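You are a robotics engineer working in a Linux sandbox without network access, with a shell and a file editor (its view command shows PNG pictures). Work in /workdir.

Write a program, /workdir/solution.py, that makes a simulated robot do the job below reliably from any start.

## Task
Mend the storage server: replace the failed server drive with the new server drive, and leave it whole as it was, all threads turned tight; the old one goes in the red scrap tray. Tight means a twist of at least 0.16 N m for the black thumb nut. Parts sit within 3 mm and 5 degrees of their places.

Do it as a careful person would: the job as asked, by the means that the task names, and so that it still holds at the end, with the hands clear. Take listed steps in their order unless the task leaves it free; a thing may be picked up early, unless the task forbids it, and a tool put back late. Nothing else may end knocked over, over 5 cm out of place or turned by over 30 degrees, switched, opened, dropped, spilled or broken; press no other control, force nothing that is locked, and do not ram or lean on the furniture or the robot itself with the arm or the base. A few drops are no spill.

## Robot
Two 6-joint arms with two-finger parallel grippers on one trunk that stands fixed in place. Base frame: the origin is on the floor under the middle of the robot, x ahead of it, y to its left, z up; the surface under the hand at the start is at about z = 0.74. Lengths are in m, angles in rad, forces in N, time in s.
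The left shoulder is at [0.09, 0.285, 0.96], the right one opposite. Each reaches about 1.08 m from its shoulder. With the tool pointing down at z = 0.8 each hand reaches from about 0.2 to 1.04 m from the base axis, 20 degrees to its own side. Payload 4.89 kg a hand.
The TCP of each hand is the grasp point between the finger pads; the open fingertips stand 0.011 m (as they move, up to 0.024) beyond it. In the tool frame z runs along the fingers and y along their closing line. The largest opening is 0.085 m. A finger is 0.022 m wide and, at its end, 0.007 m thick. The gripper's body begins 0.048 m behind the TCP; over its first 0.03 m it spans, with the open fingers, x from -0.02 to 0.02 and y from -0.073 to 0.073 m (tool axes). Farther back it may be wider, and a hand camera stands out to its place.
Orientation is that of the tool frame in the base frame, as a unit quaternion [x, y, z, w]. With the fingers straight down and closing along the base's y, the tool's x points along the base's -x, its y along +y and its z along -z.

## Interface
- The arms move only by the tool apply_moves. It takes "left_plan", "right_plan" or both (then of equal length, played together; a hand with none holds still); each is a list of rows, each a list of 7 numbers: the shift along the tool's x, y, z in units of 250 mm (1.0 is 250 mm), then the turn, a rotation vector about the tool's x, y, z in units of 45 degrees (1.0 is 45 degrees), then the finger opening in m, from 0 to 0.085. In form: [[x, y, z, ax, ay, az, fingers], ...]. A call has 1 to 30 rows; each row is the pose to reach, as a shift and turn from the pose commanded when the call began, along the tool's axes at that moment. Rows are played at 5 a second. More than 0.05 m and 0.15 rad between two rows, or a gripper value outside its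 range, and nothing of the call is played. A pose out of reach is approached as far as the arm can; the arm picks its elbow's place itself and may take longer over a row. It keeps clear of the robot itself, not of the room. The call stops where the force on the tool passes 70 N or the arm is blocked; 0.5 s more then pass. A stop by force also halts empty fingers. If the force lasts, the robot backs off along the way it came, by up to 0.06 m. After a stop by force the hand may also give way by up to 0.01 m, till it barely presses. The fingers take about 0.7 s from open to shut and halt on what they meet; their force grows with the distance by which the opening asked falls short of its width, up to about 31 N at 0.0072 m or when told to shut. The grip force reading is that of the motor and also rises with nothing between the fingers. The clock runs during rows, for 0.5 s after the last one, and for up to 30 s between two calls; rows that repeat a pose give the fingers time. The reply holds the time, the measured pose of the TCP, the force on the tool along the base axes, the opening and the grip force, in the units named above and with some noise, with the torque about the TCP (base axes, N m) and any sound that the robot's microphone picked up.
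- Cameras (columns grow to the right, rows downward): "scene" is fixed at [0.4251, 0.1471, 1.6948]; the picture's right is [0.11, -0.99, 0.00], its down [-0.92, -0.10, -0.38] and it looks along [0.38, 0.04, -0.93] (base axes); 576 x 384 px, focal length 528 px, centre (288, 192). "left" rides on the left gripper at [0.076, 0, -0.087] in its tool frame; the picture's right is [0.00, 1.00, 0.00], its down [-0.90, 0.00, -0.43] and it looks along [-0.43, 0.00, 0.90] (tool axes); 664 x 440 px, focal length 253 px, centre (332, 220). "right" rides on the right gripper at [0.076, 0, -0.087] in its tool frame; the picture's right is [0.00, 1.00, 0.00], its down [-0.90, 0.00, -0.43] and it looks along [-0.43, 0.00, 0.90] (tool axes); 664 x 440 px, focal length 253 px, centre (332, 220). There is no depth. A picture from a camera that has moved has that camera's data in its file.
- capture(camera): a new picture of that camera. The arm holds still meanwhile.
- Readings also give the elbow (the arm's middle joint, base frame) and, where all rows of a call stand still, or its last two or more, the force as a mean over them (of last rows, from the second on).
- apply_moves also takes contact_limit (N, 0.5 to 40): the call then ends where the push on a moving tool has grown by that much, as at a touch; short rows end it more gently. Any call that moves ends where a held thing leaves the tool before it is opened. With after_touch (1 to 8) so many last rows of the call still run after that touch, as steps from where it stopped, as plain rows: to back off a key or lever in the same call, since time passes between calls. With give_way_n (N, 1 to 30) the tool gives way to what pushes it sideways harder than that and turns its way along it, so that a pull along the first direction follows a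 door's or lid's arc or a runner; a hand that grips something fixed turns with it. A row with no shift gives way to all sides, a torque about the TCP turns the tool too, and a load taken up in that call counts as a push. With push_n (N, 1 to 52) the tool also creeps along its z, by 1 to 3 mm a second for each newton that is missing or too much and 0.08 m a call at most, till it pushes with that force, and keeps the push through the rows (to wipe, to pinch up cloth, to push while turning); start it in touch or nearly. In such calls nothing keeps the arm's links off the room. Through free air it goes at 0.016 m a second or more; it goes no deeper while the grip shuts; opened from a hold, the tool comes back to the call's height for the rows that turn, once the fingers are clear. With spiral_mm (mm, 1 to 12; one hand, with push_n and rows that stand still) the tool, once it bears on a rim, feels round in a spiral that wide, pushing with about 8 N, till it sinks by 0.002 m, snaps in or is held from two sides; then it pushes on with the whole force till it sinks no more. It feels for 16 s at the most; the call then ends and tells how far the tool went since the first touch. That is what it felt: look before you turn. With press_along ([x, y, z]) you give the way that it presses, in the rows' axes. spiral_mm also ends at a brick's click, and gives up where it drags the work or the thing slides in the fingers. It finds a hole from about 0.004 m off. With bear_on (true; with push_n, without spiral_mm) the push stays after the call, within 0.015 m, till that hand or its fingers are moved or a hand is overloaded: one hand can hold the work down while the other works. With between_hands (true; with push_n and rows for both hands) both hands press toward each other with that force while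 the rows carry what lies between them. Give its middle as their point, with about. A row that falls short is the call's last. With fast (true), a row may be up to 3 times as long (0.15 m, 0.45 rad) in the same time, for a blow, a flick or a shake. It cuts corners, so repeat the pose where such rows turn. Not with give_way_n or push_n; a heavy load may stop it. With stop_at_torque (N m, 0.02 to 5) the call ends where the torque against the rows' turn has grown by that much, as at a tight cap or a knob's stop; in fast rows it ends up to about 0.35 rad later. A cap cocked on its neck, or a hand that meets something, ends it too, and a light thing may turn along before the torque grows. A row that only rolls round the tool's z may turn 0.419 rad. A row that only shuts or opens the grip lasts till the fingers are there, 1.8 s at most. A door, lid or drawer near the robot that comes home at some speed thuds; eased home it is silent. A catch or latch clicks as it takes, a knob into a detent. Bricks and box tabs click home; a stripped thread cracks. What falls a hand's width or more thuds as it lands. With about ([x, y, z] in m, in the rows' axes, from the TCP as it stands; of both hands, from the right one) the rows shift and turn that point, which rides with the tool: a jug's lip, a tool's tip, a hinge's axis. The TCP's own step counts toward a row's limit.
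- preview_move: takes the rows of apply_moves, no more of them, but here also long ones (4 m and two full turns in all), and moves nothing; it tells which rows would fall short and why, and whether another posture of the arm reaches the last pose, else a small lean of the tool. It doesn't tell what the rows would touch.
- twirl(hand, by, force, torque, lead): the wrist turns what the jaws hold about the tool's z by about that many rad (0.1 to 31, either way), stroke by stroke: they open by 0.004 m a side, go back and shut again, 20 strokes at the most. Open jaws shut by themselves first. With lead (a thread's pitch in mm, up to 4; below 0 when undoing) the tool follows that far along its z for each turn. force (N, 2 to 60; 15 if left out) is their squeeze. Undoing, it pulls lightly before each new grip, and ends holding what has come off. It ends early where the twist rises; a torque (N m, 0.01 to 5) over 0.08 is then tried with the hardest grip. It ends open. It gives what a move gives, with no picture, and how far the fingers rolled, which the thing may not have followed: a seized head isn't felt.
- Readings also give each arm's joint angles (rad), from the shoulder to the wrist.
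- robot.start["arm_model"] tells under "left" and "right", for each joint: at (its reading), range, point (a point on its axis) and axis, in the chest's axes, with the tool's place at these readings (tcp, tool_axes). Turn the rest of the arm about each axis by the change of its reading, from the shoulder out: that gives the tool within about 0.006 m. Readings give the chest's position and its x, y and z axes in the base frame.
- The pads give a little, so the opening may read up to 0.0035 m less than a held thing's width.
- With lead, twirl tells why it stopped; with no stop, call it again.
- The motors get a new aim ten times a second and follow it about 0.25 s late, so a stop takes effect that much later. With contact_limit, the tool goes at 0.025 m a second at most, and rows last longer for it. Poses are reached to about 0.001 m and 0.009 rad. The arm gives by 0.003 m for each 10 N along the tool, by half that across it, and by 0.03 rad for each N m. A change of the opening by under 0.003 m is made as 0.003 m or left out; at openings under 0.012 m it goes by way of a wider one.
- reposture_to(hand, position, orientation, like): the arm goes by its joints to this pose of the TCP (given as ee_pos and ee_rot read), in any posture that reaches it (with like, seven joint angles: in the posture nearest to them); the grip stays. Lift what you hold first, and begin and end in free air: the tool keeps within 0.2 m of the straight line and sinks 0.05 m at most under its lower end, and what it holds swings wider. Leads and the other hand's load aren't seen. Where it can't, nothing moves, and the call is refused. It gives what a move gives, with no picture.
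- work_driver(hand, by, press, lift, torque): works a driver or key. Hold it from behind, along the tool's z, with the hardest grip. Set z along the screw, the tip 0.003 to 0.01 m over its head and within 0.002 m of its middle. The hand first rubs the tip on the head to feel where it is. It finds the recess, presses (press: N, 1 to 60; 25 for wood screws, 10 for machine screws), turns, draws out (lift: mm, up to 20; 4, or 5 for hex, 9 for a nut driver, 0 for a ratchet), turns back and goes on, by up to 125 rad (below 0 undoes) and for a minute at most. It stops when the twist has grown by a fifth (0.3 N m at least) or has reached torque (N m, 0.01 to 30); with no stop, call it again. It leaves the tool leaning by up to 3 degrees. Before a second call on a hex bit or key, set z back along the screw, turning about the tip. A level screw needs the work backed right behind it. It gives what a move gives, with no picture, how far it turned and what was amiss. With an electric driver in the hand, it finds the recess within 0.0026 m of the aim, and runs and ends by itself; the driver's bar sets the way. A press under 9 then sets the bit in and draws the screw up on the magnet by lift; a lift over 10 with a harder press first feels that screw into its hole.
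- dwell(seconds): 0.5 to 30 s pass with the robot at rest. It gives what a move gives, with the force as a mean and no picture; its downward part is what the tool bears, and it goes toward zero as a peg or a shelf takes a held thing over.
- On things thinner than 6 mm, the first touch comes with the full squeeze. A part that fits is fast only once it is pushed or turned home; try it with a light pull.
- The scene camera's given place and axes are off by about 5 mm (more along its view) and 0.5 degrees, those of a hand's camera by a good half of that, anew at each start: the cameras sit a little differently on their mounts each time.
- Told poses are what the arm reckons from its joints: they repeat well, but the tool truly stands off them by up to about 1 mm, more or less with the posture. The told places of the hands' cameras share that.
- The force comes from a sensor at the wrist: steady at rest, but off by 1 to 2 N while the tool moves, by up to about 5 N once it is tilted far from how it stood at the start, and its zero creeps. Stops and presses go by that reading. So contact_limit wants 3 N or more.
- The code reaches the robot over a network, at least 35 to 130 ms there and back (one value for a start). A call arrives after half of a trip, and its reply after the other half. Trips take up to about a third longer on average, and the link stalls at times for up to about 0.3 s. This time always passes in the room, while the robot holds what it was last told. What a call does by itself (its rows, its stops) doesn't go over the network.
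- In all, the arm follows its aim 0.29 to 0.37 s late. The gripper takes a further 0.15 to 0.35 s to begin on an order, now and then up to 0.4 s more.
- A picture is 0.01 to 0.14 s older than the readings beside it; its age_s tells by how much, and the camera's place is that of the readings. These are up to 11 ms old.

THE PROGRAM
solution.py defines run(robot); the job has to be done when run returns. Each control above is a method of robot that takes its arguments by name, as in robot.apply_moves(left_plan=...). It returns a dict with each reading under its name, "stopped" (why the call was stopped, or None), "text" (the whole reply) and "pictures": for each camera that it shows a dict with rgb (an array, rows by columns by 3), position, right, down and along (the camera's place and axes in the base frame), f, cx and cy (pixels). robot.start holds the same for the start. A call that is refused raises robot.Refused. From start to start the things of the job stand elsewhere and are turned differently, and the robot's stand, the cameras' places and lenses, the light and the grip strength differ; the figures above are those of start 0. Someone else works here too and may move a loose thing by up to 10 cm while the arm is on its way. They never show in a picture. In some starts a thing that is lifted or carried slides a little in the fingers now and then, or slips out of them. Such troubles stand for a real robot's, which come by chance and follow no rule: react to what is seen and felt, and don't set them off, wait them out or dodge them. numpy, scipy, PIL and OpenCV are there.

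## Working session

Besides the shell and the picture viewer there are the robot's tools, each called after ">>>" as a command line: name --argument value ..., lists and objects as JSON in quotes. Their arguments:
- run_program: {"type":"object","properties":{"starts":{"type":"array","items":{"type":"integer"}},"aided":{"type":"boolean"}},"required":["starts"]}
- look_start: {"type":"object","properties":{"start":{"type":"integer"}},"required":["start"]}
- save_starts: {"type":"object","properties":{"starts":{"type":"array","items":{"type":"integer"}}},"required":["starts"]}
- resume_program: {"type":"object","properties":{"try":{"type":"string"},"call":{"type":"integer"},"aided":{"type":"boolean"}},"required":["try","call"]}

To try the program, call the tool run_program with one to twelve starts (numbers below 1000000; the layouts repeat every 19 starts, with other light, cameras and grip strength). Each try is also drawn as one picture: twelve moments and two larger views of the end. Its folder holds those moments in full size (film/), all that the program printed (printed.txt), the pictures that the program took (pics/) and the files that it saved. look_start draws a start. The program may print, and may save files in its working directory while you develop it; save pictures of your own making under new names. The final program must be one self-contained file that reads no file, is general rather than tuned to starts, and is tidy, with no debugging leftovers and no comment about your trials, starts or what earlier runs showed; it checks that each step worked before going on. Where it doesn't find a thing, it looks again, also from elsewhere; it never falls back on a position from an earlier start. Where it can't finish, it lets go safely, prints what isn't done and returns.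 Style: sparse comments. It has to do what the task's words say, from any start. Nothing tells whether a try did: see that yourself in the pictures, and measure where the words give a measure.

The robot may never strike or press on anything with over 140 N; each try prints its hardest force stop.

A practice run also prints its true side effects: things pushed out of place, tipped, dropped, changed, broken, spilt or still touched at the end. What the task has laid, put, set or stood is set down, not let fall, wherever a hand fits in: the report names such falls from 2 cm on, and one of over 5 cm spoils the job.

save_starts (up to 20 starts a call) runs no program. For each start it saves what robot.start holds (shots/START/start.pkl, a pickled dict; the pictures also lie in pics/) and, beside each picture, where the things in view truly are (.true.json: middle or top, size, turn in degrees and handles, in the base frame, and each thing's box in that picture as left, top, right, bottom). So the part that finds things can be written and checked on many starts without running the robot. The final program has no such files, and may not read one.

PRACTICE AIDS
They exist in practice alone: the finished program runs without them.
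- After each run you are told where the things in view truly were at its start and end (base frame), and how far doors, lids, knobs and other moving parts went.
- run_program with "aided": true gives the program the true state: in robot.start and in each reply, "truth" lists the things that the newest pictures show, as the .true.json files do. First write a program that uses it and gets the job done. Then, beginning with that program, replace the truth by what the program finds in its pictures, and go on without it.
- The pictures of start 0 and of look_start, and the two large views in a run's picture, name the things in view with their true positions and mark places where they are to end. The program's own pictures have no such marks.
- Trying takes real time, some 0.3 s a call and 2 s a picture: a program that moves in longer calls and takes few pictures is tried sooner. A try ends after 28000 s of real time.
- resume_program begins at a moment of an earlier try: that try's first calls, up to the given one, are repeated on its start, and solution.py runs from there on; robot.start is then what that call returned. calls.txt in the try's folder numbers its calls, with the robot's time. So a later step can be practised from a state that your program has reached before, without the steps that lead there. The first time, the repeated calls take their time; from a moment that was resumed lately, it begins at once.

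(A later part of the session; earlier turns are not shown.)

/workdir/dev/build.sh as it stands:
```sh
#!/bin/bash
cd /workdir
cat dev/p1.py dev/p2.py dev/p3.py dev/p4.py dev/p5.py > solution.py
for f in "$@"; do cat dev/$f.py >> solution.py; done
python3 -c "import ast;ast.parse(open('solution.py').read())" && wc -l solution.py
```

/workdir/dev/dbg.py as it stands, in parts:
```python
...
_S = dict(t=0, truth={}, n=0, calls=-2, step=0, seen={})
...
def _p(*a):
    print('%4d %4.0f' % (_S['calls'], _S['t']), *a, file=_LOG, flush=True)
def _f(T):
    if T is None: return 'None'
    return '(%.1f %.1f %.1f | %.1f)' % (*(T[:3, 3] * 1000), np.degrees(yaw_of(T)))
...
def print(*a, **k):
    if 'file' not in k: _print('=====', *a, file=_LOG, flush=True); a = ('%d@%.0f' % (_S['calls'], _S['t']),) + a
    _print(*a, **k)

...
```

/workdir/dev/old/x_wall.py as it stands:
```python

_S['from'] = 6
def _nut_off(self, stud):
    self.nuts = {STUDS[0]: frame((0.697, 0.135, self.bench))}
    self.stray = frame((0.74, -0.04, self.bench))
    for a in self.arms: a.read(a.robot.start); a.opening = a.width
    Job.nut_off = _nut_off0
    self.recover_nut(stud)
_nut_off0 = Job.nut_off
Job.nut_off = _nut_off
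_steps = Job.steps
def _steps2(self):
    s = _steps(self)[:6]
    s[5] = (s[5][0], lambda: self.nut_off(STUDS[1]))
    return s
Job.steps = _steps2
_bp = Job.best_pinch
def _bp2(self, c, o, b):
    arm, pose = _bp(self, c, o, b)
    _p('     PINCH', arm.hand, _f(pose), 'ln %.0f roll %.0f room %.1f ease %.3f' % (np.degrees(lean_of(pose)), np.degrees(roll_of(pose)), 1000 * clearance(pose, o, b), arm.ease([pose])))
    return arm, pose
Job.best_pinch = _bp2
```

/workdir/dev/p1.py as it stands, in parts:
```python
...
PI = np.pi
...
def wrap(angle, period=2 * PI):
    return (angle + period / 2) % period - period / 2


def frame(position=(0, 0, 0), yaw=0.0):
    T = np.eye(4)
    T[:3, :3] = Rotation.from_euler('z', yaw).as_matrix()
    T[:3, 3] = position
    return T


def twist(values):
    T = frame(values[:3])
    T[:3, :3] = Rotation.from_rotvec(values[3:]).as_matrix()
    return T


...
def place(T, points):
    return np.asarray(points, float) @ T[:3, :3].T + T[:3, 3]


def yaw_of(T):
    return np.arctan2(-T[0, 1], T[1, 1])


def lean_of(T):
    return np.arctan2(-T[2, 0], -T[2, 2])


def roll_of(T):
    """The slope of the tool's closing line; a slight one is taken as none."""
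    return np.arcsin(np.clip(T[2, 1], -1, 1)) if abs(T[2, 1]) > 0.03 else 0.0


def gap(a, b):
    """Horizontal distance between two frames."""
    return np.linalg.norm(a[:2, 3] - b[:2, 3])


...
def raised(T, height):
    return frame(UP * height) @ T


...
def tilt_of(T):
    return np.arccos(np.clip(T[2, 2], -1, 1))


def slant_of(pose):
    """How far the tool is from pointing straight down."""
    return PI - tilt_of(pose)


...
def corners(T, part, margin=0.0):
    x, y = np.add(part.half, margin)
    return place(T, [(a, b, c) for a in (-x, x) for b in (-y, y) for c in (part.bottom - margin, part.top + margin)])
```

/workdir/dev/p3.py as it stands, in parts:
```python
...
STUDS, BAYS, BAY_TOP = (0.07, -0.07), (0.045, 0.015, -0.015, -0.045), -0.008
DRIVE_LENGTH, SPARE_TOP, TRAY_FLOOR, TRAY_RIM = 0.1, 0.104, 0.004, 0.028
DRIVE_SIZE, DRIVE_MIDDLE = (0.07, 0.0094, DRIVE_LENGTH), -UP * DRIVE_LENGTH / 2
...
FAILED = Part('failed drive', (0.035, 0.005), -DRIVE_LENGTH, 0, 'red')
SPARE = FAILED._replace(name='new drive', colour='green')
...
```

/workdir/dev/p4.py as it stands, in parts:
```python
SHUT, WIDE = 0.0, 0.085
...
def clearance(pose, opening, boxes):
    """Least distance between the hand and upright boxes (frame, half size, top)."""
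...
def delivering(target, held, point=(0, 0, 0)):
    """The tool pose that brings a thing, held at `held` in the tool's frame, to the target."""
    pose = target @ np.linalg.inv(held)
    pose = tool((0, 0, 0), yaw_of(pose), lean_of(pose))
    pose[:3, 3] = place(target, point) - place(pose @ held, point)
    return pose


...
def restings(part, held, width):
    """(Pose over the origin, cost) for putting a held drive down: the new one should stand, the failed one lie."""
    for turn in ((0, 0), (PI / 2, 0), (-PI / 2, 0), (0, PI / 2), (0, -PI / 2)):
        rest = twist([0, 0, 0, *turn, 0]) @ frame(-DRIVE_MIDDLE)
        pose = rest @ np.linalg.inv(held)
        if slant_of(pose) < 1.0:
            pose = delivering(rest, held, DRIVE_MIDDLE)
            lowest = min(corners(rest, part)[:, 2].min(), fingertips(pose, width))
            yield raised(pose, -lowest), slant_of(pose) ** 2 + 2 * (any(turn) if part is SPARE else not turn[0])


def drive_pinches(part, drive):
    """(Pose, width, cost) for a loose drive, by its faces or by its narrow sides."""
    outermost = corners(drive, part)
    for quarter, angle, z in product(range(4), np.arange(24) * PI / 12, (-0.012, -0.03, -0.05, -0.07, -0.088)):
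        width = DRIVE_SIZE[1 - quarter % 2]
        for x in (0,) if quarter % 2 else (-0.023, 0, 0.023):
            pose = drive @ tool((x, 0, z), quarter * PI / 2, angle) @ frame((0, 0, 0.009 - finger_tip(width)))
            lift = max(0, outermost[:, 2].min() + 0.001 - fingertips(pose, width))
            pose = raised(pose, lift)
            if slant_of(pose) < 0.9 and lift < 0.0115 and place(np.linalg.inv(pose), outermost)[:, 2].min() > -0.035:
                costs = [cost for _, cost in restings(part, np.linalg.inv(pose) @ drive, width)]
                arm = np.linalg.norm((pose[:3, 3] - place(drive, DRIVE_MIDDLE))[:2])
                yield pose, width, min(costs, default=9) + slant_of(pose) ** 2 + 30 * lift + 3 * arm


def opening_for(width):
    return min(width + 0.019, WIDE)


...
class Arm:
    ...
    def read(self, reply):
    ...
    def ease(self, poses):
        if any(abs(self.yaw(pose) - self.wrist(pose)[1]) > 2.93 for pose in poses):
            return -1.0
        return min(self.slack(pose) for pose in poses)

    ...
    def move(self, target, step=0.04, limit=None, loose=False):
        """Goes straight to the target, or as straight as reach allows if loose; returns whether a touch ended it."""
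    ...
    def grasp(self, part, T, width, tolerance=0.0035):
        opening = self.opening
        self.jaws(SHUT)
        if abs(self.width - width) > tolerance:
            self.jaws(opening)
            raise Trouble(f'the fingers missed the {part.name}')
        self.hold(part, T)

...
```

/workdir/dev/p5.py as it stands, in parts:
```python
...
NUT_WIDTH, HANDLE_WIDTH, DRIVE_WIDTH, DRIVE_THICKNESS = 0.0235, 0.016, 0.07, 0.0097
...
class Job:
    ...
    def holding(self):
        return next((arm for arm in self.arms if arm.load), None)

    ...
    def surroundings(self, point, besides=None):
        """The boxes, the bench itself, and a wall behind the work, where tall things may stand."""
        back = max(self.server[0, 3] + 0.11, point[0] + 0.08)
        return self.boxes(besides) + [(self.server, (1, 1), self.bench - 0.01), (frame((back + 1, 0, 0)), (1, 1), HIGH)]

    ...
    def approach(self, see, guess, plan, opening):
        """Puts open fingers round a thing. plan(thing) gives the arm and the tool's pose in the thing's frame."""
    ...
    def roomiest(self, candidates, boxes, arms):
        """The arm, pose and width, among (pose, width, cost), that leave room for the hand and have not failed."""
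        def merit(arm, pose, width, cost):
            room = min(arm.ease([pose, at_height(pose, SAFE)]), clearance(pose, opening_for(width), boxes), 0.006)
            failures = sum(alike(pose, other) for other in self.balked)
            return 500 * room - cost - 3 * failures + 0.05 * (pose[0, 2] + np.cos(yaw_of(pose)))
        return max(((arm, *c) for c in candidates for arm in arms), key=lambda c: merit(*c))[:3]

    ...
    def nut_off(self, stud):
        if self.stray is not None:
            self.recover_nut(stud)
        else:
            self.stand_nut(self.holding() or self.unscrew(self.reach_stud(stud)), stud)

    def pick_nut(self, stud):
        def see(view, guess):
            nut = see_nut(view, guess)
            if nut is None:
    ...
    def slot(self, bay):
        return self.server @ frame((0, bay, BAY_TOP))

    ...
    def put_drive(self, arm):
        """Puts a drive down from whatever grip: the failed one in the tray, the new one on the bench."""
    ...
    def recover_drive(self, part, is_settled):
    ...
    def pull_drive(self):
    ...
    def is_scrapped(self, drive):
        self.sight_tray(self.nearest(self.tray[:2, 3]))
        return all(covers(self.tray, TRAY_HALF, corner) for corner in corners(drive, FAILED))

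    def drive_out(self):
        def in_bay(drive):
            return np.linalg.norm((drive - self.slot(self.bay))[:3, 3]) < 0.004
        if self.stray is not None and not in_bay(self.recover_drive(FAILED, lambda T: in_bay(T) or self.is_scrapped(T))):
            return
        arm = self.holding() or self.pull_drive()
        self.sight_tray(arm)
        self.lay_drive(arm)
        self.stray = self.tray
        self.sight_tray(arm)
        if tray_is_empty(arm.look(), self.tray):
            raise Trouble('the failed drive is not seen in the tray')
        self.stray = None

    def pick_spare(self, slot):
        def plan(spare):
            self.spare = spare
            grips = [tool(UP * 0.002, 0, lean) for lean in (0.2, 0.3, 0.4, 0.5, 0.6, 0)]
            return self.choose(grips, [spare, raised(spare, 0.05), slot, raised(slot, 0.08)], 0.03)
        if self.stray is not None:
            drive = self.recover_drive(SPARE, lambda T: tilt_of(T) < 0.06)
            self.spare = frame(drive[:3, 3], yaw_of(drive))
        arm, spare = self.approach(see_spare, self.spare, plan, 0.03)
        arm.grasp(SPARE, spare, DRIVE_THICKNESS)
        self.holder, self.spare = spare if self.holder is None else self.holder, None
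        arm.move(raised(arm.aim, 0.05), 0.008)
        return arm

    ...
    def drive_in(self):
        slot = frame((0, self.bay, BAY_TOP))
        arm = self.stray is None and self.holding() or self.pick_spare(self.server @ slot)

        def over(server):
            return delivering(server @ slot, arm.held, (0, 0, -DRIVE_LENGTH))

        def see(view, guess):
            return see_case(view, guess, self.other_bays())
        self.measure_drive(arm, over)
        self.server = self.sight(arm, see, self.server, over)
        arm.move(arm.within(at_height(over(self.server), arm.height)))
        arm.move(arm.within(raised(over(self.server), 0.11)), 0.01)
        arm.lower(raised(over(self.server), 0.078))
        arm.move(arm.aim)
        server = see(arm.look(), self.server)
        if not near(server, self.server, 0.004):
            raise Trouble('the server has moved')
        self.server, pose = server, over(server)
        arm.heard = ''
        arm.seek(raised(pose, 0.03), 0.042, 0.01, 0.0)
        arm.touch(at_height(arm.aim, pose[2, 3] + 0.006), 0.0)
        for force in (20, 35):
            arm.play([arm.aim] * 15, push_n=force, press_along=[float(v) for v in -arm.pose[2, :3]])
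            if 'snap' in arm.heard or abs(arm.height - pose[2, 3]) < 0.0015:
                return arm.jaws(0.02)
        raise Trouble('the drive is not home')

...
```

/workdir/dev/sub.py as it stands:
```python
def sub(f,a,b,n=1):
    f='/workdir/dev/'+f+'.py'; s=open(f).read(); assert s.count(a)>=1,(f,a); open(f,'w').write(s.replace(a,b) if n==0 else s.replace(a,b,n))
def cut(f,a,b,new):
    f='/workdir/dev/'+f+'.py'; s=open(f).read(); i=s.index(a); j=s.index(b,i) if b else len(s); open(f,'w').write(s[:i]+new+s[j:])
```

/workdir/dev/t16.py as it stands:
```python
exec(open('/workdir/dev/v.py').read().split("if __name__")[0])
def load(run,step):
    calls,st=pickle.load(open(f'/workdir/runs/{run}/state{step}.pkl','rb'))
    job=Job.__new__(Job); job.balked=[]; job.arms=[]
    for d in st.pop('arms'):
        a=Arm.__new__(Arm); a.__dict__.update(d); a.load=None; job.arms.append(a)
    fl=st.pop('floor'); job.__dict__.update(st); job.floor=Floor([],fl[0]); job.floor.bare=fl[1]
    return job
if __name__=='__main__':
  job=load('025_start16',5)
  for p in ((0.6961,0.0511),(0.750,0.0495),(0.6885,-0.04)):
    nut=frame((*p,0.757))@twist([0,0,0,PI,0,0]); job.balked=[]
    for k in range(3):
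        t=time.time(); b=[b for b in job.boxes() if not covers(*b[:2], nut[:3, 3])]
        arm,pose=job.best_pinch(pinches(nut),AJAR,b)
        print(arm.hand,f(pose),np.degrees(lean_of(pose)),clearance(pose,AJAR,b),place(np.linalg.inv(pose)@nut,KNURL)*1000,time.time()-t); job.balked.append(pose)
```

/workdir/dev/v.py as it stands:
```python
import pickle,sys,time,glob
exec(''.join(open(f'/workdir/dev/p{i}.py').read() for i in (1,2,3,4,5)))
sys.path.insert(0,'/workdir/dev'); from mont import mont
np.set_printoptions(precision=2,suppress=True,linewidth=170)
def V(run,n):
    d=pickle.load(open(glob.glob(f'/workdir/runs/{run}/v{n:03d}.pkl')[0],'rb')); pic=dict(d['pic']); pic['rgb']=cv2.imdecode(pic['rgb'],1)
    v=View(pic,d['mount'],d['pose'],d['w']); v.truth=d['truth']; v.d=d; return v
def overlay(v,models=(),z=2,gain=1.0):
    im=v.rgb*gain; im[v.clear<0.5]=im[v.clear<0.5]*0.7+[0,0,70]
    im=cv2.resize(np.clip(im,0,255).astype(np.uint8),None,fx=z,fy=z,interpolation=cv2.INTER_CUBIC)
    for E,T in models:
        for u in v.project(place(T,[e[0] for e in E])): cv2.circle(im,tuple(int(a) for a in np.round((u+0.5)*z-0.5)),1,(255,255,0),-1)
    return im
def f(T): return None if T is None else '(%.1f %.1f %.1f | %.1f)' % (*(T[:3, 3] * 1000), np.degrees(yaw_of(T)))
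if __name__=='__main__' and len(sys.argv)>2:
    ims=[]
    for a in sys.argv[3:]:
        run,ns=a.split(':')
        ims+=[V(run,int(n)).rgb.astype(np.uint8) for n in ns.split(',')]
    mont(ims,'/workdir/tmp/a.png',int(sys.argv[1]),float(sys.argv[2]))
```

```bash
cd /workdir/dev; cat > /tmp/e.py <<'EOF'
from sub import *
cut('p5','    def drive_out(self):','        arm = self.holding() or self.pull_drive()','''    def is_in_bay(self, drive):
        return np.linalg.norm((drive - self.slot(self.bay))[:3, 3]) < 0.004

    def drive_out(self):
        if self.stray is not None:
            drive = self.recover_drive(FAILED, lambda T: self.is_in_bay(T) or self.is_scrapped(T))
            if not self.is_in_bay(drive):
                return
''')
cut('p5','''        if self.stray is not None:
            drive = self.recover_drive(SPARE''','        arm.move(raised(arm.aim, 0.05), 0.008)','''        self.stray = self.spare
        arm, spare = self.approach(see_spare, self.spare, plan, 0.03)
        arm.grasp(SPARE, spare, DRIVE_THICKNESS)
        self.spare = self.stray = None
        if self.holder is None:
            self.holder = spare
''')
sub('p5','''        slot = frame((0, self.bay, BAY_TOP))
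        arm = self.stray is None and self.holding() or self.pick_spare(self.server @ slot)

        def over(server):
            return delivering(server @ slot, arm.held, (0, 0, -DRIVE_LENGTH))
''','''        if self.stray is not None:
            drive = self.recover_drive(SPARE, lambda T: tilt_of(T) < 0.06)
            self.spare = frame(drive[:3, 3], yaw_of(drive))
        arm = self.holding() or self.pick_spare(self.slot(self.bay))

        def over(server):
            return delivering(server @ frame((0, self.bay, BAY_TOP)), arm.held, (0, 0, -DRIVE_LENGTH))
''')
sub('p4','''                arm = np.linalg.norm((pose[:3, 3] - place(drive, DRIVE_MIDDLE))[:2])
                yield pose, width, min(costs, default=9) + slant_of(pose) ** 2 + 30 * lift + 3 * arm''','''                lever = gap(pose, drive @ frame(DRIVE_MIDDLE))
                yield pose, width, min(costs, default=9) + slant_of(pose) ** 2 + 30 * lift + 3 * lever''')
EOF
PYTHONPATH=. python3 /tmp/e.py; ./build.sh; sed -i 's/job.balked=\[\]; job.arms=\[\]/job.balked=[]; job.arms=[]; job.holder=None/' t16.py
cat > t21.py <<'EOF'
exec(open('/workdir/dev/t16.py').read().split("if __name__=='__main__':\n  job")[0])
job=load('033_start81',10)
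job.holder,job.spare=job.spare,None
print(f(job.server),f(job.holder),f(job.tray),f(job.hood),[f(n) for n in job.nuts.values()])
def lying(p,yaw,turn):
    T=frame((*p,0),yaw)@twist([0,0,0,*turn,0])@frame(-DRIVE_MIDDLE)
    return raised(T,job.bench-corners(T,SPARE)[:,2].min())
for part in (SPARE,FAILED):
 for turn in ((PI/2,0),(-PI/2,0),(0,PI/2),(PI,0),(0,0)):
  for yaw in (0,0.8,1.57,3.0):
    d=lying(job.server[:2,3]+(-0.15,0),yaw,turn)
    t=time.time(); job.balked=[]
    c=list(drive_pinches(part,d)); b=job.surroundings(place(d,DRIVE_MIDDLE))
    arm,pose,w=job.roomiest(c,b,job.arms)
    held=np.linalg.inv(pose)@d
    s='%s turn %s yaw %.1f n=%d %s %s slant %.0f lean %.0f roll %.0f w %.0f room %.1f ease %.3f tcp in drive %s'%(part.name[:3],np.round(turn,1),yaw,len(c),arm.hand[0],f(pose),np.degrees(slant_of(pose)),np.degrees(lean_of(pose)),np.degrees(roll_of(pose)),w*1000,1000*clearance(pose,opening_for(w),b),arm.ease([pose]),np.round(1000*place(np.linalg.inv(d),pose[:3,3])))
    arm.load,arm.held,arm.width=part,held,w
    class Stop(Exception): pass
    def sd(arm,pose,o):
        global s
        T=pose@arm.held
        s+=' -> %s lean %.0f tilt %.0f dyaw %.0f ease %.3f'%(f(pose),np.degrees(lean_of(pose)),np.degrees(tilt_of(T)),np.degrees(wrap(yaw_of(T)-yaw_of(job.server))),arm.ease([pose])); raise Stop
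    job.set_down=sd
    try: job.put_drive(arm)
    except Stop: pass
    arm.load=None
    print(s,'%.1fs'%(time.time()-t))
EOF
python3 t21.py
```

```text
1745 solution.py
(789.2 4.6 858.2 | 17.0) (811.5 169.5 844.2 | -0.0) (841.9 -172.6 768.2 | -0.4) (656.0 -14.8 788.2 | 17.3) ['(649.1 147.7 740.2 | -0.0)', '(707.1 -134.7 740.2 | 0.0)']
new turn [1.6 0. ] yaw 0.0 n=62 l (639.2 4.6 757.2 | 90.0) slant 0 lean -0 roll 0 w 70 room -14.0 ease 0.216 tcp in drive [  0.  12. -50.] -> (636.0 -174.8 757.2 | 107.0) lean -0 tilt 90 dyaw 66 ease 0.099 0.2s
new turn [1.6 0. ] yaw 0.8 n=62 l (610.6 32.3 759.5 | -44.2) slant 15 lean 15 roll 0 w 70 room -12.9 ease 0.317 tcp in drive [ -0.  14. -90.] -> (624.4 -146.8 759.5 | -73.0) lean 15 tilt 90 dyaw 37 ease 0.182 0.2s
new turn [1.6 0. ] yaw 1.6 n=62 l (639.2 4.6 757.2 | -0.0) slant 0 lean 0 roll 0 w 70 room -14.0 ease 0.216 tcp in drive [  0.  12. -50.] -> (636.0 -174.8 757.2 | -73.0) lean 0 tilt 90 dyaw 33 ease 0.099 0.2s
new turn [1.6 0. ] yaw 3.0 n=62 l (645.3 47.1 760.3 | 81.9) slant 45 lean -45 roll 0 w 70 room -12.0 ease 0.288 tcp in drive [ 0. 15. -7.] -> (631.6 -160.4 833.2 | -73.0) lean 45 tilt 0 dyaw 0 ease 0.245 0.2s
new turn [-1.6  0. ] yaw 0.0 n=62 l (639.2 47.5 760.3 | 90.0) slant 45 lean -45 roll 0 w 70 room -12.1 ease 0.316 tcp in drive [  0. -15.  -7.] -> (621.6 -179.2 833.2 | 17.0) lean 45 tilt 0 dyaw -90 ease 0.160 0.2s
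new turn [-1.6  0. ] yaw 0.8 n=62 l (608.4 34.5 760.3 | -44.2) slant 45 lean 45 roll 0 w 70 room -12.0 ease 0.397 tcp in drive [  0. -15.  -7.] -> (621.6 -179.2 833.2 | -163.0) lean -45 tilt 0 dyaw -90 ease 0.160 0.2s
new turn [-1.6  0. ] yaw 1.6 n=62 l (596.3 4.6 760.3 | -0.0) slant 45 lean 45 roll 0 w 70 room -12.2 ease 0.349 tcp in drive [  0. -15.  -7.] -> (621.6 -179.2 833.2 | -163.0) lean -45 tilt 0 dyaw -90 ease 0.160 0.2s
new turn [-1.6  0. ] yaw 3.0 n=62 l (645.1 45.7 760.6 | 81.9) slant 30 lean -30 roll 0 w 70 room -12.0 ease 0.277 tcp in drive [ -0. -15. -92.] -> (616.5 -211.5 760.6 | -118.0) lean -30 tilt 90 dyaw -2 ease 0.033 0.2s
new turn [0.  1.6] yaw 0.0 n=100 l (619.2 4.6 813.0 | -0.0) slant 0 lean 0 roll 0 w 9 room -1.3 ease 0.226 tcp in drive [-38.   0. -70.] -> (616.9 -180.7 813.0 | 17.0) lean 0 tilt 90 dyaw 0 ease 0.103 0.2s
new turn [0.  1.6] yaw 0.8 n=100 l (625.3 -9.8 813.0 | 45.8) slant 0 lean 0 roll 0 w 9 room -1.3 ease 0.212 tcp in drive [-38.   0. -70.] -> (616.9 -180.7 813.0 | 17.0) lean 0 tilt 90 dyaw 0 ease 0.103 0.2s
new turn [0.  1.6] yaw 1.6 n=100 l (639.2 42.6 813.0 | 90.0) slant 0 lean 0 roll 0 w 9 room -1.3 ease 0.231 tcp in drive [-38.   0. -12.] -> (672.4 -163.8 813.0 | 17.0) lean 0 tilt 90 dyaw 0 ease 0.076 0.2s
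new turn [0.  1.6] yaw 3.0 n=100 l (619.4 7.4 813.0 | -8.1) slant 0 lean -0 roll 0 w 9 room -1.3 ease 0.227 tcp in drive [-38.   0. -30.] -> (655.2 -169.0 813.0 | -163.0) lean -0 tilt 90 dyaw 0 ease 0.084 0.2s
new turn [3.1 0. ] yaw 0.0 n=116 l (628.7 4.6 838.7 | 0.0) slant 45 lean 45 roll 0 w 9 room 8.1 ease 0.334 tcp in drive [-10.   0. -98.] -> (589.7 -189.0 785.7 | -163.0) lean -45 tilt 90 dyaw 0 ease 0.168 0.2s
new turn [3.1 0. ] yaw 0.8 n=116 l (635.7 8.0 815.2 | -44.2) slant 45 lean 45 roll 0 w 70 room 9.3 ease 0.367 tcp in drive [ -0.  -5. -75.] -> (612.2 -182.1 759.3 | -163.0) lean -45 tilt 90 dyaw -52 ease 0.159 0.2s
new turn [3.1 0. ] yaw 1.6 n=116 l (634.3 4.6 833.2 | -0.0) slant 45 lean 45 roll 0 w 70 room 12.4 ease 0.330 tcp in drive [ -0.  -5. -93.] -> (595.0 -187.4 759.3 | -163.0) lean -45 tilt 90 dyaw 54 ease 0.164 0.2s
new turn [3.1 0. ] yaw 3.0 n=116 l (628.8 6.0 838.7 | -8.1) slant 45 lean 45 roll 0 w 9 room 9.7 ease 0.348 tcp in drive [ 10.   0. -98.] -> (593.3 -162.0 785.7 | 152.0) lean -45 tilt 90 dyaw 135 ease 0.267 0.2s
new turn [0 0] yaw 0.0 n=116 l (639.2 4.6 843.0 | -0.0) slant 0 lean 0 roll 0 w 9 room 8.7 ease 0.204 tcp in drive [0. 0. 3.] -> (636.0 -174.8 843.0 | 17.0) lean 0 tilt 0 dyaw 0 ease 0.089 0.2s
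new turn [0 0] yaw 0.8 n=116 l (639.2 4.6 835.2 | -44.2) slant 0 lean 0 roll 0 w 70 room 21.3 ease 0.206 tcp in drive [ 0. -0. -5.] -> (636.0 -174.8 835.2 | -73.0) lean 0 tilt 0 dyaw 0 ease 0.090 0.2s
new turn [0 0] yaw 1.6 n=116 l (639.2 4.6 835.2 | -0.0) slant 0 lean 0 roll 0 w 70 room 12.6 ease 0.206 tcp in drive [ 0.  0. -5.] -> (636.0 -174.8 835.2 | -73.0) lean 0 tilt 0 dyaw 0 ease 0.090 0.2s
new turn [0 0] yaw 3.0 n=116 l (639.2 4.6 843.0 | -8.1) slant 0 lean 0 roll 0 w 9 room 8.9 ease 0.204 tcp in drive [-0. -0.  3.] -> (636.0 -174.8 843.0 | -163.0) lean 0 tilt 0 dyaw 0 ease 0.089 0.2s
fai turn [1.6 0. ] yaw 0.0 n=62 l (639.2 4.6 757.2 | 90.0) slant 0 lean -0 roll 0 w 70 room -14.0 ease 0.216 tcp in drive [  0.  12. -50.] -> (841.9 -172.6 761.2 | -0.4) lean 0 tilt 90 dyaw 68 ease -0.056 0.2s
fai turn [1.6 0. ] yaw 0.8 n=62 l (610.6 32.3 759.5 | -44.2) slant 15 lean 15 roll 0 w 70 room -12.9 ease 0.317 tcp in drive [ -0.  14. -90.] -> (802.1 -172.4 763.5 | -0.4) lean 15 tilt 90 dyaw 68 ease 0.023 0.1s
fai turn [1.6 0. ] yaw 1.6 n=62 l (639.2 4.6 757.2 | -0.0) slant 0 lean 0 roll 0 w 70 room -14.0 ease 0.216 tcp in drive [  0.  12. -50.] -> (841.9 -172.6 761.2 | -0.4) lean 0 tilt 90 dyaw 68 ease -0.056 0.2s
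fai turn [1.6 0. ] yaw 3.0 n=62 l (645.1 45.7 760.6 | 81.9) slant 30 lean -30 roll 0 w 70 room -12.0 ease 0.277 tcp in drive [-0. 15. -8.] -> (800.4 -172.3 764.6 | 179.6) lean -30 tilt 90 dyaw 68 ease 0.061 0.2s
fai turn [-1.6  0. ] yaw 0.0 n=62 l (639.2 4.6 757.2 | 90.0) slant 0 lean 0 roll 0 w 70 room -14.0 ease 0.216 tcp in drive [  0. -12. -50.] -> (841.9 -172.6 761.2 | -0.4) lean 0 tilt 90 dyaw -112 ease -0.056 0.1s
fai turn [-1.6  0. ] yaw 0.8 n=62 l (610.6 32.3 759.5 | -44.2) slant 15 lean 15 roll 0 w 70 room -12.9 ease 0.317 tcp in drive [  0. -14. -10.] -> (802.1 -172.4 763.5 | -0.4) lean 15 tilt 90 dyaw -112 ease 0.023 0.1s
fai turn [-1.6  0. ] yaw 1.6 n=62 l (639.2 4.6 757.2 | -0.0) slant 0 lean -0 roll 0 w 70 room -14.0 ease 0.216 tcp in drive [ -0. -12. -50.] -> (841.9 -172.6 761.2 | -0.4) lean 0 tilt 90 dyaw -112 ease -0.056 0.1s
fai turn [-1.6  0. ] yaw 3.0 n=62 l (645.1 45.7 760.6 | 81.9) slant 30 lean -30 roll 0 w 70 room -12.0 ease 0.277 tcp in drive [ -0. -15. -92.] -> (800.4 -172.3 764.6 | 179.6) lean -30 tilt 90 dyaw -112 ease 0.061 0.1s
fai turn [0.  1.6] yaw 0.0 n=100 l (619.2 4.6 813.0 | -0.0) slant 0 lean 0 roll 0 w 9 room -1.3 ease 0.226 tcp in drive [-38.   0. -70.] -> (842.0 -152.6 817.0 | -90.4) lean 0 tilt 90 dyaw -107 ease -0.049 0.2s
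fai turn [0.  1.6] yaw 0.8 n=100 l (625.3 -9.8 813.0 | 45.8) slant 0 lean 0 roll 0 w 9 room -1.3 ease 0.212 tcp in drive [-38.   0. -70.] -> (842.0 -152.6 817.0 | -90.4) lean 0 tilt 90 dyaw -107 ease -0.049 0.2s
fai turn [0.  1.6] yaw 1.6 n=100 l (639.2 42.6 813.0 | 90.0) slant 0 lean 0 roll 0 w 9 room -1.3 ease 0.231 tcp in drive [-38.   0. -12.] -> (842.2 -134.6 817.0 | 89.6) lean -0 tilt 90 dyaw 73 ease -0.038 0.2s
fai turn [0.  1.6] yaw 3.0 n=100 l (619.4 7.4 813.0 | -8.1) slant 0 lean -0 roll 0 w 9 room -1.3 ease 0.227 tcp in drive [-38.   0. -30.] -> (842.0 -152.6 817.0 | -90.4) lean 0 tilt 90 dyaw 73 ease -0.049 0.2s
fai turn [3.1 0. ] yaw 0.0 n=116 l (639.2 -0.4 815.2 | 90.0) slant 45 lean 45 roll 0 w 70 room 9.3 ease 0.082 tcp in drive [  0.   5. -75.] -> (817.0 -172.4 763.3 | 179.6) lean -45 tilt 90 dyaw 68 ease 0.068 0.2s
fai turn [3.1 0. ] yaw 0.8 n=116 l (635.7 8.0 815.2 | -44.2) slant 45 lean 45 roll 0 w 70 room 9.3 ease 0.367 tcp in drive [ -0.  -5. -75.] -> (817.0 -172.4 763.3 | 179.6) lean -45 tilt 90 dyaw -112 ease 0.068 0.2s
fai turn [3.1 0. ] yaw 1.6 n=116 l (634.3 4.6 833.2 | -0.0) slant 45 lean 45 roll 0 w 70 room 12.4 ease 0.330 tcp in drive [ -0.  -5. -93.] -> (799.0 -172.3 763.3 | 179.6) lean -45 tilt 90 dyaw -112 ease 0.081 0.2s
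fai turn [3.1 0. ] yaw 3.0 n=116 l (638.5 -0.3 815.2 | 81.9) slant 45 lean 45 roll 0 w 70 room 9.3 ease 0.105 tcp in drive [ -0.  -5. -75.] -> (817.0 -172.4 763.3 | 179.6) lean -45 tilt 90 dyaw -112 ease 0.068 0.2s
fai turn [0 0] yaw 0.0 n=116 l (639.2 -0.4 833.2 | 90.0) slant 45 lean 45 roll 0 w 70 room 19.1 ease 0.080 tcp in drive [ 0. -5. -7.] -> (799.0 -172.3 763.3 | 179.6) lean -45 tilt 90 dyaw -112 ease 0.081 0.2s
fai turn [0 0] yaw 0.8 n=116 l (635.7 8.0 833.2 | -44.2) slant 45 lean 45 roll 0 w 70 room 21.4 ease 0.368 tcp in drive [ 0.  5. -7.] -> (799.0 -172.3 763.3 | 179.6) lean -45 tilt 90 dyaw 68 ease 0.081 0.2s
fai turn [0 0] yaw 1.6 n=116 l (634.3 4.6 833.2 | -0.0) slant 45 lean 45 roll 0 w 70 room 12.4 ease 0.330 tcp in drive [ 0.  5. -7.] -> (799.0 -172.3 763.3 | 179.6) lean -45 tilt 90 dyaw 68 ease 0.081 0.2s
fai turn [0 0] yaw 3.0 n=116 l (638.5 -0.3 833.2 | 81.9) slant 45 lean 45 roll 0 w 70 room 17.4 ease 0.103 tcp in drive [-0.  5. -7.] -> (799.0 -172.3 763.3 | 179.6) lean -45 tilt 90 dyaw 68 ease 0.081 0.2s
```

```bash
cd /workdir/dev; cat > /tmp/e.py <<'EOF'
from sub import *
sub('p4','''            yield raised(pose, -lowest), slant_of(pose) ** 2 + 2 * (any(turn) if part is SPARE else not turn[0])''',
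'''            if part is SPARE:
                yield raised(pose, -lowest), 2 * any(turn) + slant_of(pose) ** 2
            else:
                # The tray may be too far off for an upright hand.
                yield raised(pose, -lowest), 2 * (not turn[0]) + 4 * (slant_of(pose) - 0.6) ** 2''')
EOF
PYTHONPATH=. python3 /tmp/e.py; ./build.sh; sed -i 's/job.server\[:2,3\]+(-0.15,0)/np.array((0.57,0.2))/; s/(PI,0),(0,0))/(PI,0))/' t21.py; python3 t21.py | cut -c1-230
```

```text
1749 solution.py
(789.2 4.6 858.2 | 17.0) (811.5 169.5 844.2 | -0.0) (841.9 -172.6 768.2 | -0.4) (656.0 -14.8 788.2 | 17.3) ['(649.1 147.7 740.2 | -0.0)', '(707.1 -134.7 740.2 | 0.0)']
new turn [1.6 0. ] yaw 0.0 n=62 l (570.0 195.1 760.3 | -90.0) slant 45 lean -45 roll 0 w 70 room 12.4 ease 0.277 tcp in drive [  0.  15. -45.] -> (622.7 -167.7 795.2 | -28.0) lean 45 tilt 0 dyaw 45 ease 0.245 0.2s
new turn [1.6 0. ] yaw 0.8 n=62 l (573.6 196.6 760.3 | -44.2) slant 45 lean -45 roll 0 w 70 room 12.4 ease 0.180 tcp in drive [ -0.  15. -45.] -> (622.7 -167.7 795.2 | -28.0) lean 45 tilt 0 dyaw 45 ease 0.245 0.2s
new turn [1.6 0. ] yaw 1.6 n=62 l (574.9 200.0 760.3 | -0.0) slant 45 lean -45 roll 0 w 70 room 12.4 ease 0.179 tcp in drive [  0.  15. -45.] -> (622.7 -167.7 795.2 | -28.0) lean 45 tilt 0 dyaw 45 ease 0.245 0.2s
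new turn [1.6 0. ] yaw 3.0 n=62 l (570.7 204.9 760.3 | 81.9) slant 45 lean -45 roll 0 w 70 room 12.4 ease 0.393 tcp in drive [ -0.  15. -45.] -> (622.7 -167.7 795.2 | -28.0) lean 45 tilt 0 dyaw 45 ease 0.245 0.2s
new turn [-1.6  0. ] yaw 0.0 n=62 l (570.0 204.9 760.3 | 90.0) slant 45 lean -45 roll 0 w 70 room 12.4 ease 0.421 tcp in drive [  0. -15. -45.] -> (621.6 -179.2 795.2 | 17.0) lean 45 tilt 0 dyaw -90 ease 0.159 0.2s
new turn [-1.6  0. ] yaw 0.8 n=62 l (566.4 203.4 760.3 | -44.2) slant 45 lean 45 roll 0 w 70 room 12.4 ease 0.517 tcp in drive [  0. -15. -45.] -> (621.6 -179.2 795.2 | -163.0) lean -45 tilt 0 dyaw -90 ease 0.159 0.2s
new turn [-1.6  0. ] yaw 1.6 n=62 l (565.1 200.0 760.3 | -0.0) slant 45 lean 45 roll 0 w 70 room 12.4 ease 0.497 tcp in drive [ -0. -15. -45.] -> (621.6 -179.2 795.2 | -163.0) lean -45 tilt 0 dyaw -90 ease 0.159 0.2s
new turn [-1.6  0. ] yaw 3.0 n=62 l (569.3 195.1 760.3 | 81.9) slant 45 lean 45 roll 0 w 70 room 7.0 ease 0.302 tcp in drive [  0. -15. -45.] -> (621.6 -179.2 795.2 | -163.0) lean -45 tilt 0 dyaw -90 ease 0.159 0.2s
new turn [0.  1.6] yaw 0.0 n=100 l (580.5 200.0 808.7 | -0.0) slant 45 lean -45 roll 0 w 9 room 52.9 ease 0.168 tcp in drive [-33.   0. -40.] -> (604.0 -184.6 800.7 | 17.0) lean 45 tilt 0 dyaw 0 ease 0.164 0.2s
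new turn [0.  1.6] yaw 0.8 n=100 l (577.3 207.5 808.7 | 45.8) slant 45 lean -45 roll 0 w 9 room 52.9 ease 0.263 tcp in drive [-33.  -0. -40.] -> (604.0 -184.6 800.7 | 17.0) lean 45 tilt 0 dyaw 0 ease 0.164 0.2s
new turn [0.  1.6] yaw 1.6 n=100 l (570.0 210.5 808.7 | 90.0) slant 45 lean -45 roll 0 w 9 room 52.9 ease 0.420 tcp in drive [-33.   0. -40.] -> (604.0 -184.6 800.7 | 17.0) lean 45 tilt 0 dyaw 0 ease 0.164 0.2s
new turn [0.  1.6] yaw 3.0 n=100 l (559.6 201.5 808.7 | -8.1) slant 45 lean 45 roll 0 w 9 room 52.9 ease 0.524 tcp in drive [-33.   0. -40.] -> (604.0 -184.6 800.7 | -163.0) lean -45 tilt 0 dyaw 0 ease 0.164 0.2s
new turn [3.1 0. ] yaw 0.0 n=116 l (559.5 200.0 820.7 | 0.0) slant 45 lean 45 roll 0 w 9 room 64.9 ease 0.515 tcp in drive [-10.   0. -80.] -> (606.9 -183.7 785.7 | -163.0) lean -45 tilt 90 dyaw 0 ease 0.163 0.2s
new turn [3.1 0. ] yaw 0.8 n=116 l (566.4 203.4 795.2 | -44.2) slant 45 lean 45 roll 0 w 70 room 47.3 ease 0.525 tcp in drive [  0.  -5. -55.] -> (631.3 -176.3 759.3 | -163.0) lean -45 tilt 90 dyaw -52 ease 0.153 0.2s
new turn [3.1 0. ] yaw 1.6 n=116 l (565.1 200.0 795.2 | -0.0) slant 45 lean 45 roll 0 w 70 room 47.3 ease 0.506 tcp in drive [ -0.  -5. -55.] -> (631.3 -176.3 759.3 | -163.0) lean -45 tilt 90 dyaw 54 ease 0.153 0.2s
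new turn [3.1 0. ] yaw 3.0 n=116 l (559.6 201.5 820.7 | -8.1) slant 45 lean 45 roll 0 w 9 room 64.9 ease 0.526 tcp in drive [ 10.   0. -80.] -> (650.4 -147.9 785.7 | 62.0) lean -45 tilt 90 dyaw 45 ease 0.138 0.2s
fai turn [1.6 0. ] yaw 0.0 n=62 l (570.0 196.5 760.6 | -90.0) slant 30 lean -30 roll 0 w 70 room 11.4 ease 0.313 tcp in drive [  0.  15. -46.] -> (838.4 -172.6 764.6 | 179.6) lean -30 tilt 90 dyaw 68 ease 0.032 0.1s
fai turn [1.6 0. ] yaw 0.8 n=62 l (567.5 202.4 760.6 | -44.2) slant 30 lean 30 roll 0 w 70 room 11.4 ease 0.488 tcp in drive [ -0.  15. -54.] -> (838.4 -172.6 764.6 | -0.4) lean 30 tilt 90 dyaw 68 ease 0.032 0.1s
fai turn [1.6 0. ] yaw 1.6 n=62 l (566.5 200.0 760.6 | -0.0) slant 30 lean 30 roll 0 w 70 room 11.4 ease 0.479 tcp in drive [  0.  15. -53.] -> (838.4 -172.6 764.6 | -0.4) lean 30 tilt 90 dyaw 68 ease 0.032 0.1s
fai turn [1.6 0. ] yaw 3.0 n=62 l (569.5 196.5 760.6 | 81.9) slant 30 lean 30 roll 0 w 70 room 11.4 ease 0.330 tcp in drive [ -0.  15. -53.] -> (838.4 -172.6 764.6 | -0.4) lean 30 tilt 90 dyaw 68 ease 0.032 0.2s
fai turn [-1.6  0. ] yaw 0.0 n=62 l (570.0 203.5 760.6 | 90.0) slant 30 lean -30 roll 0 w 70 room 11.4 ease 0.415 tcp in drive [  0. -15. -46.] -> (838.4 -172.6 764.6 | 179.6) lean -30 tilt 90 dyaw -112 ease 0.032 0.2s
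fai turn [-1.6  0. ] yaw 0.8 n=62 l (567.5 202.4 760.6 | -44.2) slant 30 lean 30 roll 0 w 70 room 11.4 ease 0.488 tcp in drive [  0. -15. -47.] -> (838.4 -172.6 764.6 | -0.4) lean 30 tilt 90 dyaw -112 ease 0.032 0.2s
fai turn [-1.6  0. ] yaw 1.6 n=62 l (566.5 200.0 760.6 | -0.0) slant 30 lean 30 roll 0 w 70 room 11.4 ease 0.479 tcp in drive [ -0. -15. -46.] -> (838.4 -172.6 764.6 | -0.4) lean 30 tilt 90 dyaw -112 ease 0.032 0.1s
fai turn [-1.6  0. ] yaw 3.0 n=62 l (569.5 196.5 760.6 | 81.9) slant 30 lean 30 roll 0 w 70 room 11.4 ease 0.330 tcp in drive [  0. -15. -46.] -> (838.4 -172.6 764.6 | -0.4) lean 30 tilt 90 dyaw -112 ease 0.032 0.2s
fai turn [0.  1.6] yaw 0.0 n=100 l (562.6 200.0 811.1 | -0.0) slant 30 lean 30 roll 0 w 9 room 53.5 ease 0.484 tcp in drive [-36.   0. -57.] -> (842.0 -165.2 815.1 | -90.4) lean 30 tilt 90 dyaw -107 ease 0.013 0.2s
fai turn [0.  1.6] yaw 0.8 n=100 l (564.8 194.7 811.1 | 45.8) slant 30 lean 30 roll 0 w 9 room 53.5 ease 0.407 tcp in drive [-36.  -0. -57.] -> (842.0 -165.2 815.1 | -90.4) lean 30 tilt 90 dyaw -107 ease 0.013 0.2s
fai turn [0.  1.6] yaw 1.6 n=100 l (570.0 192.6 811.1 | 90.0) slant 30 lean 30 roll 0 w 9 room 44.3 ease 0.305 tcp in drive [-36.   0. -57.] -> (842.0 -165.2 815.1 | -90.4) lean 30 tilt 90 dyaw -107 ease 0.013 0.2s
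fai turn [0.  1.6] yaw 3.0 n=100 l (562.7 201.0 811.1 | -8.1) slant 30 lean 30 roll 0 w 9 room 53.5 ease 0.492 tcp in drive [-36.   0. -43.] -> (842.0 -165.2 815.1 | -90.4) lean 30 tilt 90 dyaw 73 ease 0.013 0.2s
fai turn [3.1 0. ] yaw 0.0 n=116 l (570.0 195.1 815.2 | 90.0) slant 45 lean 45 roll 0 w 70 room 16.5 ease 0.273 tcp in drive [  0.   5. -75.] -> (817.0 -172.4 763.3 | 179.6) lean -45 tilt 90 dyaw 68 ease 0.068 0.2s
fai turn [3.1 0. ] yaw 0.8 n=116 l (566.4 203.4 795.2 | -44.2) slant 45 lean 45 roll 0 w 70 room 47.3 ease 0.525 tcp in drive [  0.  -5. -55.] -> (837.0 -172.6 763.3 | 179.6) lean -45 tilt 90 dyaw -112 ease 0.053 0.2s
fai turn [3.1 0. ] yaw 1.6 n=116 l (565.1 200.0 795.2 | -0.0) slant 45 lean 45 roll 0 w 70 room 47.3 ease 0.506 tcp in drive [ -0.  -5. -55.] -> (837.0 -172.6 763.3 | 179.6) lean -45 tilt 90 dyaw -112 ease 0.053 0.2s
fai turn [3.1 0. ] yaw 3.0 n=116 l (569.3 195.1 795.2 | 81.9) slant 45 lean 45 roll 0 w 70 room 12.6 ease 0.300 tcp in drive [ -0.  -5. -55.] -> (837.0 -172.6 763.3 | 179.6) lean -45 tilt 90 dyaw -112 ease 0.053 0.2s
```

```bash
cd /workdir/dev; cp x.py old/x_wall.py; cat >> dbg.py <<'EOF'

_ld = loose_drive
def loose_drive(views, colour, plausible):
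    s, T = _ld(views, colour, plausible)
    _p('      loose_drive %.0f' % s, 'None' if T is None else 'middle %s tilt %.0f z-axis %s y-axis %s' % (place(T, DRIVE_MIDDLE) * 1000, np.degrees(tilt_of(T)), T[:3, 2], T[:3, 1]))
    return s, T
_ro = Job.roomiest
def _ro2(self, c, b, arms):
    arm, pose, w = _ro(self, c, b, arms)
    _p('     ROOMIEST', arm.hand, _f(pose), 'ln %.0f roll %.0f w %.0f room %.1f ease %.3f' % (np.degrees(lean_of(pose)), np.degrees(roll_of(pose)), 1000 * w, 1000 * clearance(pose, opening_for(w), b), arm.ease([pose])))
    return arm, pose, w
Job.roomiest = _ro2
EOF
cat > x.py <<'EOF'

_drops = {'failed drive': 1, 'new drive': 3}
_play = Arm.play
def _stack():
    fr, names = _sys._getframe(1), []
    while fr: names.append(fr.f_code.co_name); fr = fr.f_back
    return names
def _play2(self, poses, **o):
    part = self.load
    if 'rng' not in _S: _S['rng'] = np.random.default_rng(int(self.robot.start['pictures']['scene']['rgb'].sum()))
    rng, st = _S['rng'], _stack()
    if part in (FAILED, SPARE) and _drops[part.name] > 0 and not o and len(poses) > 3 and 'travel' in st and 'put_drive' not in st and rng.random() < 0.55:
        _play(self, poses[:rng.integers(1, len(poses))])
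        _drops[part.name] -= 1
        print('DROP', part.name, _f(self.pose @ self.held))
        self.opening, self.load = min(self.width + 0.008, WIDE), None
        _play(self, [self.aim] * 4)
        self.opening, self.load = SHUT, part
        return _play(self, [self.aim] * 4)
    return _play(self, poses, **o)
Arm.play = _play2
_steps = Job.steps
Job.steps = lambda self: _steps(self)[:11]
_att = Job.attempt
Job.attempt = lambda self, name, step, tries=9: _att(self, name, step, tries)
EOF
./build.sh dbg x
```

```text
1886 solution.py
```

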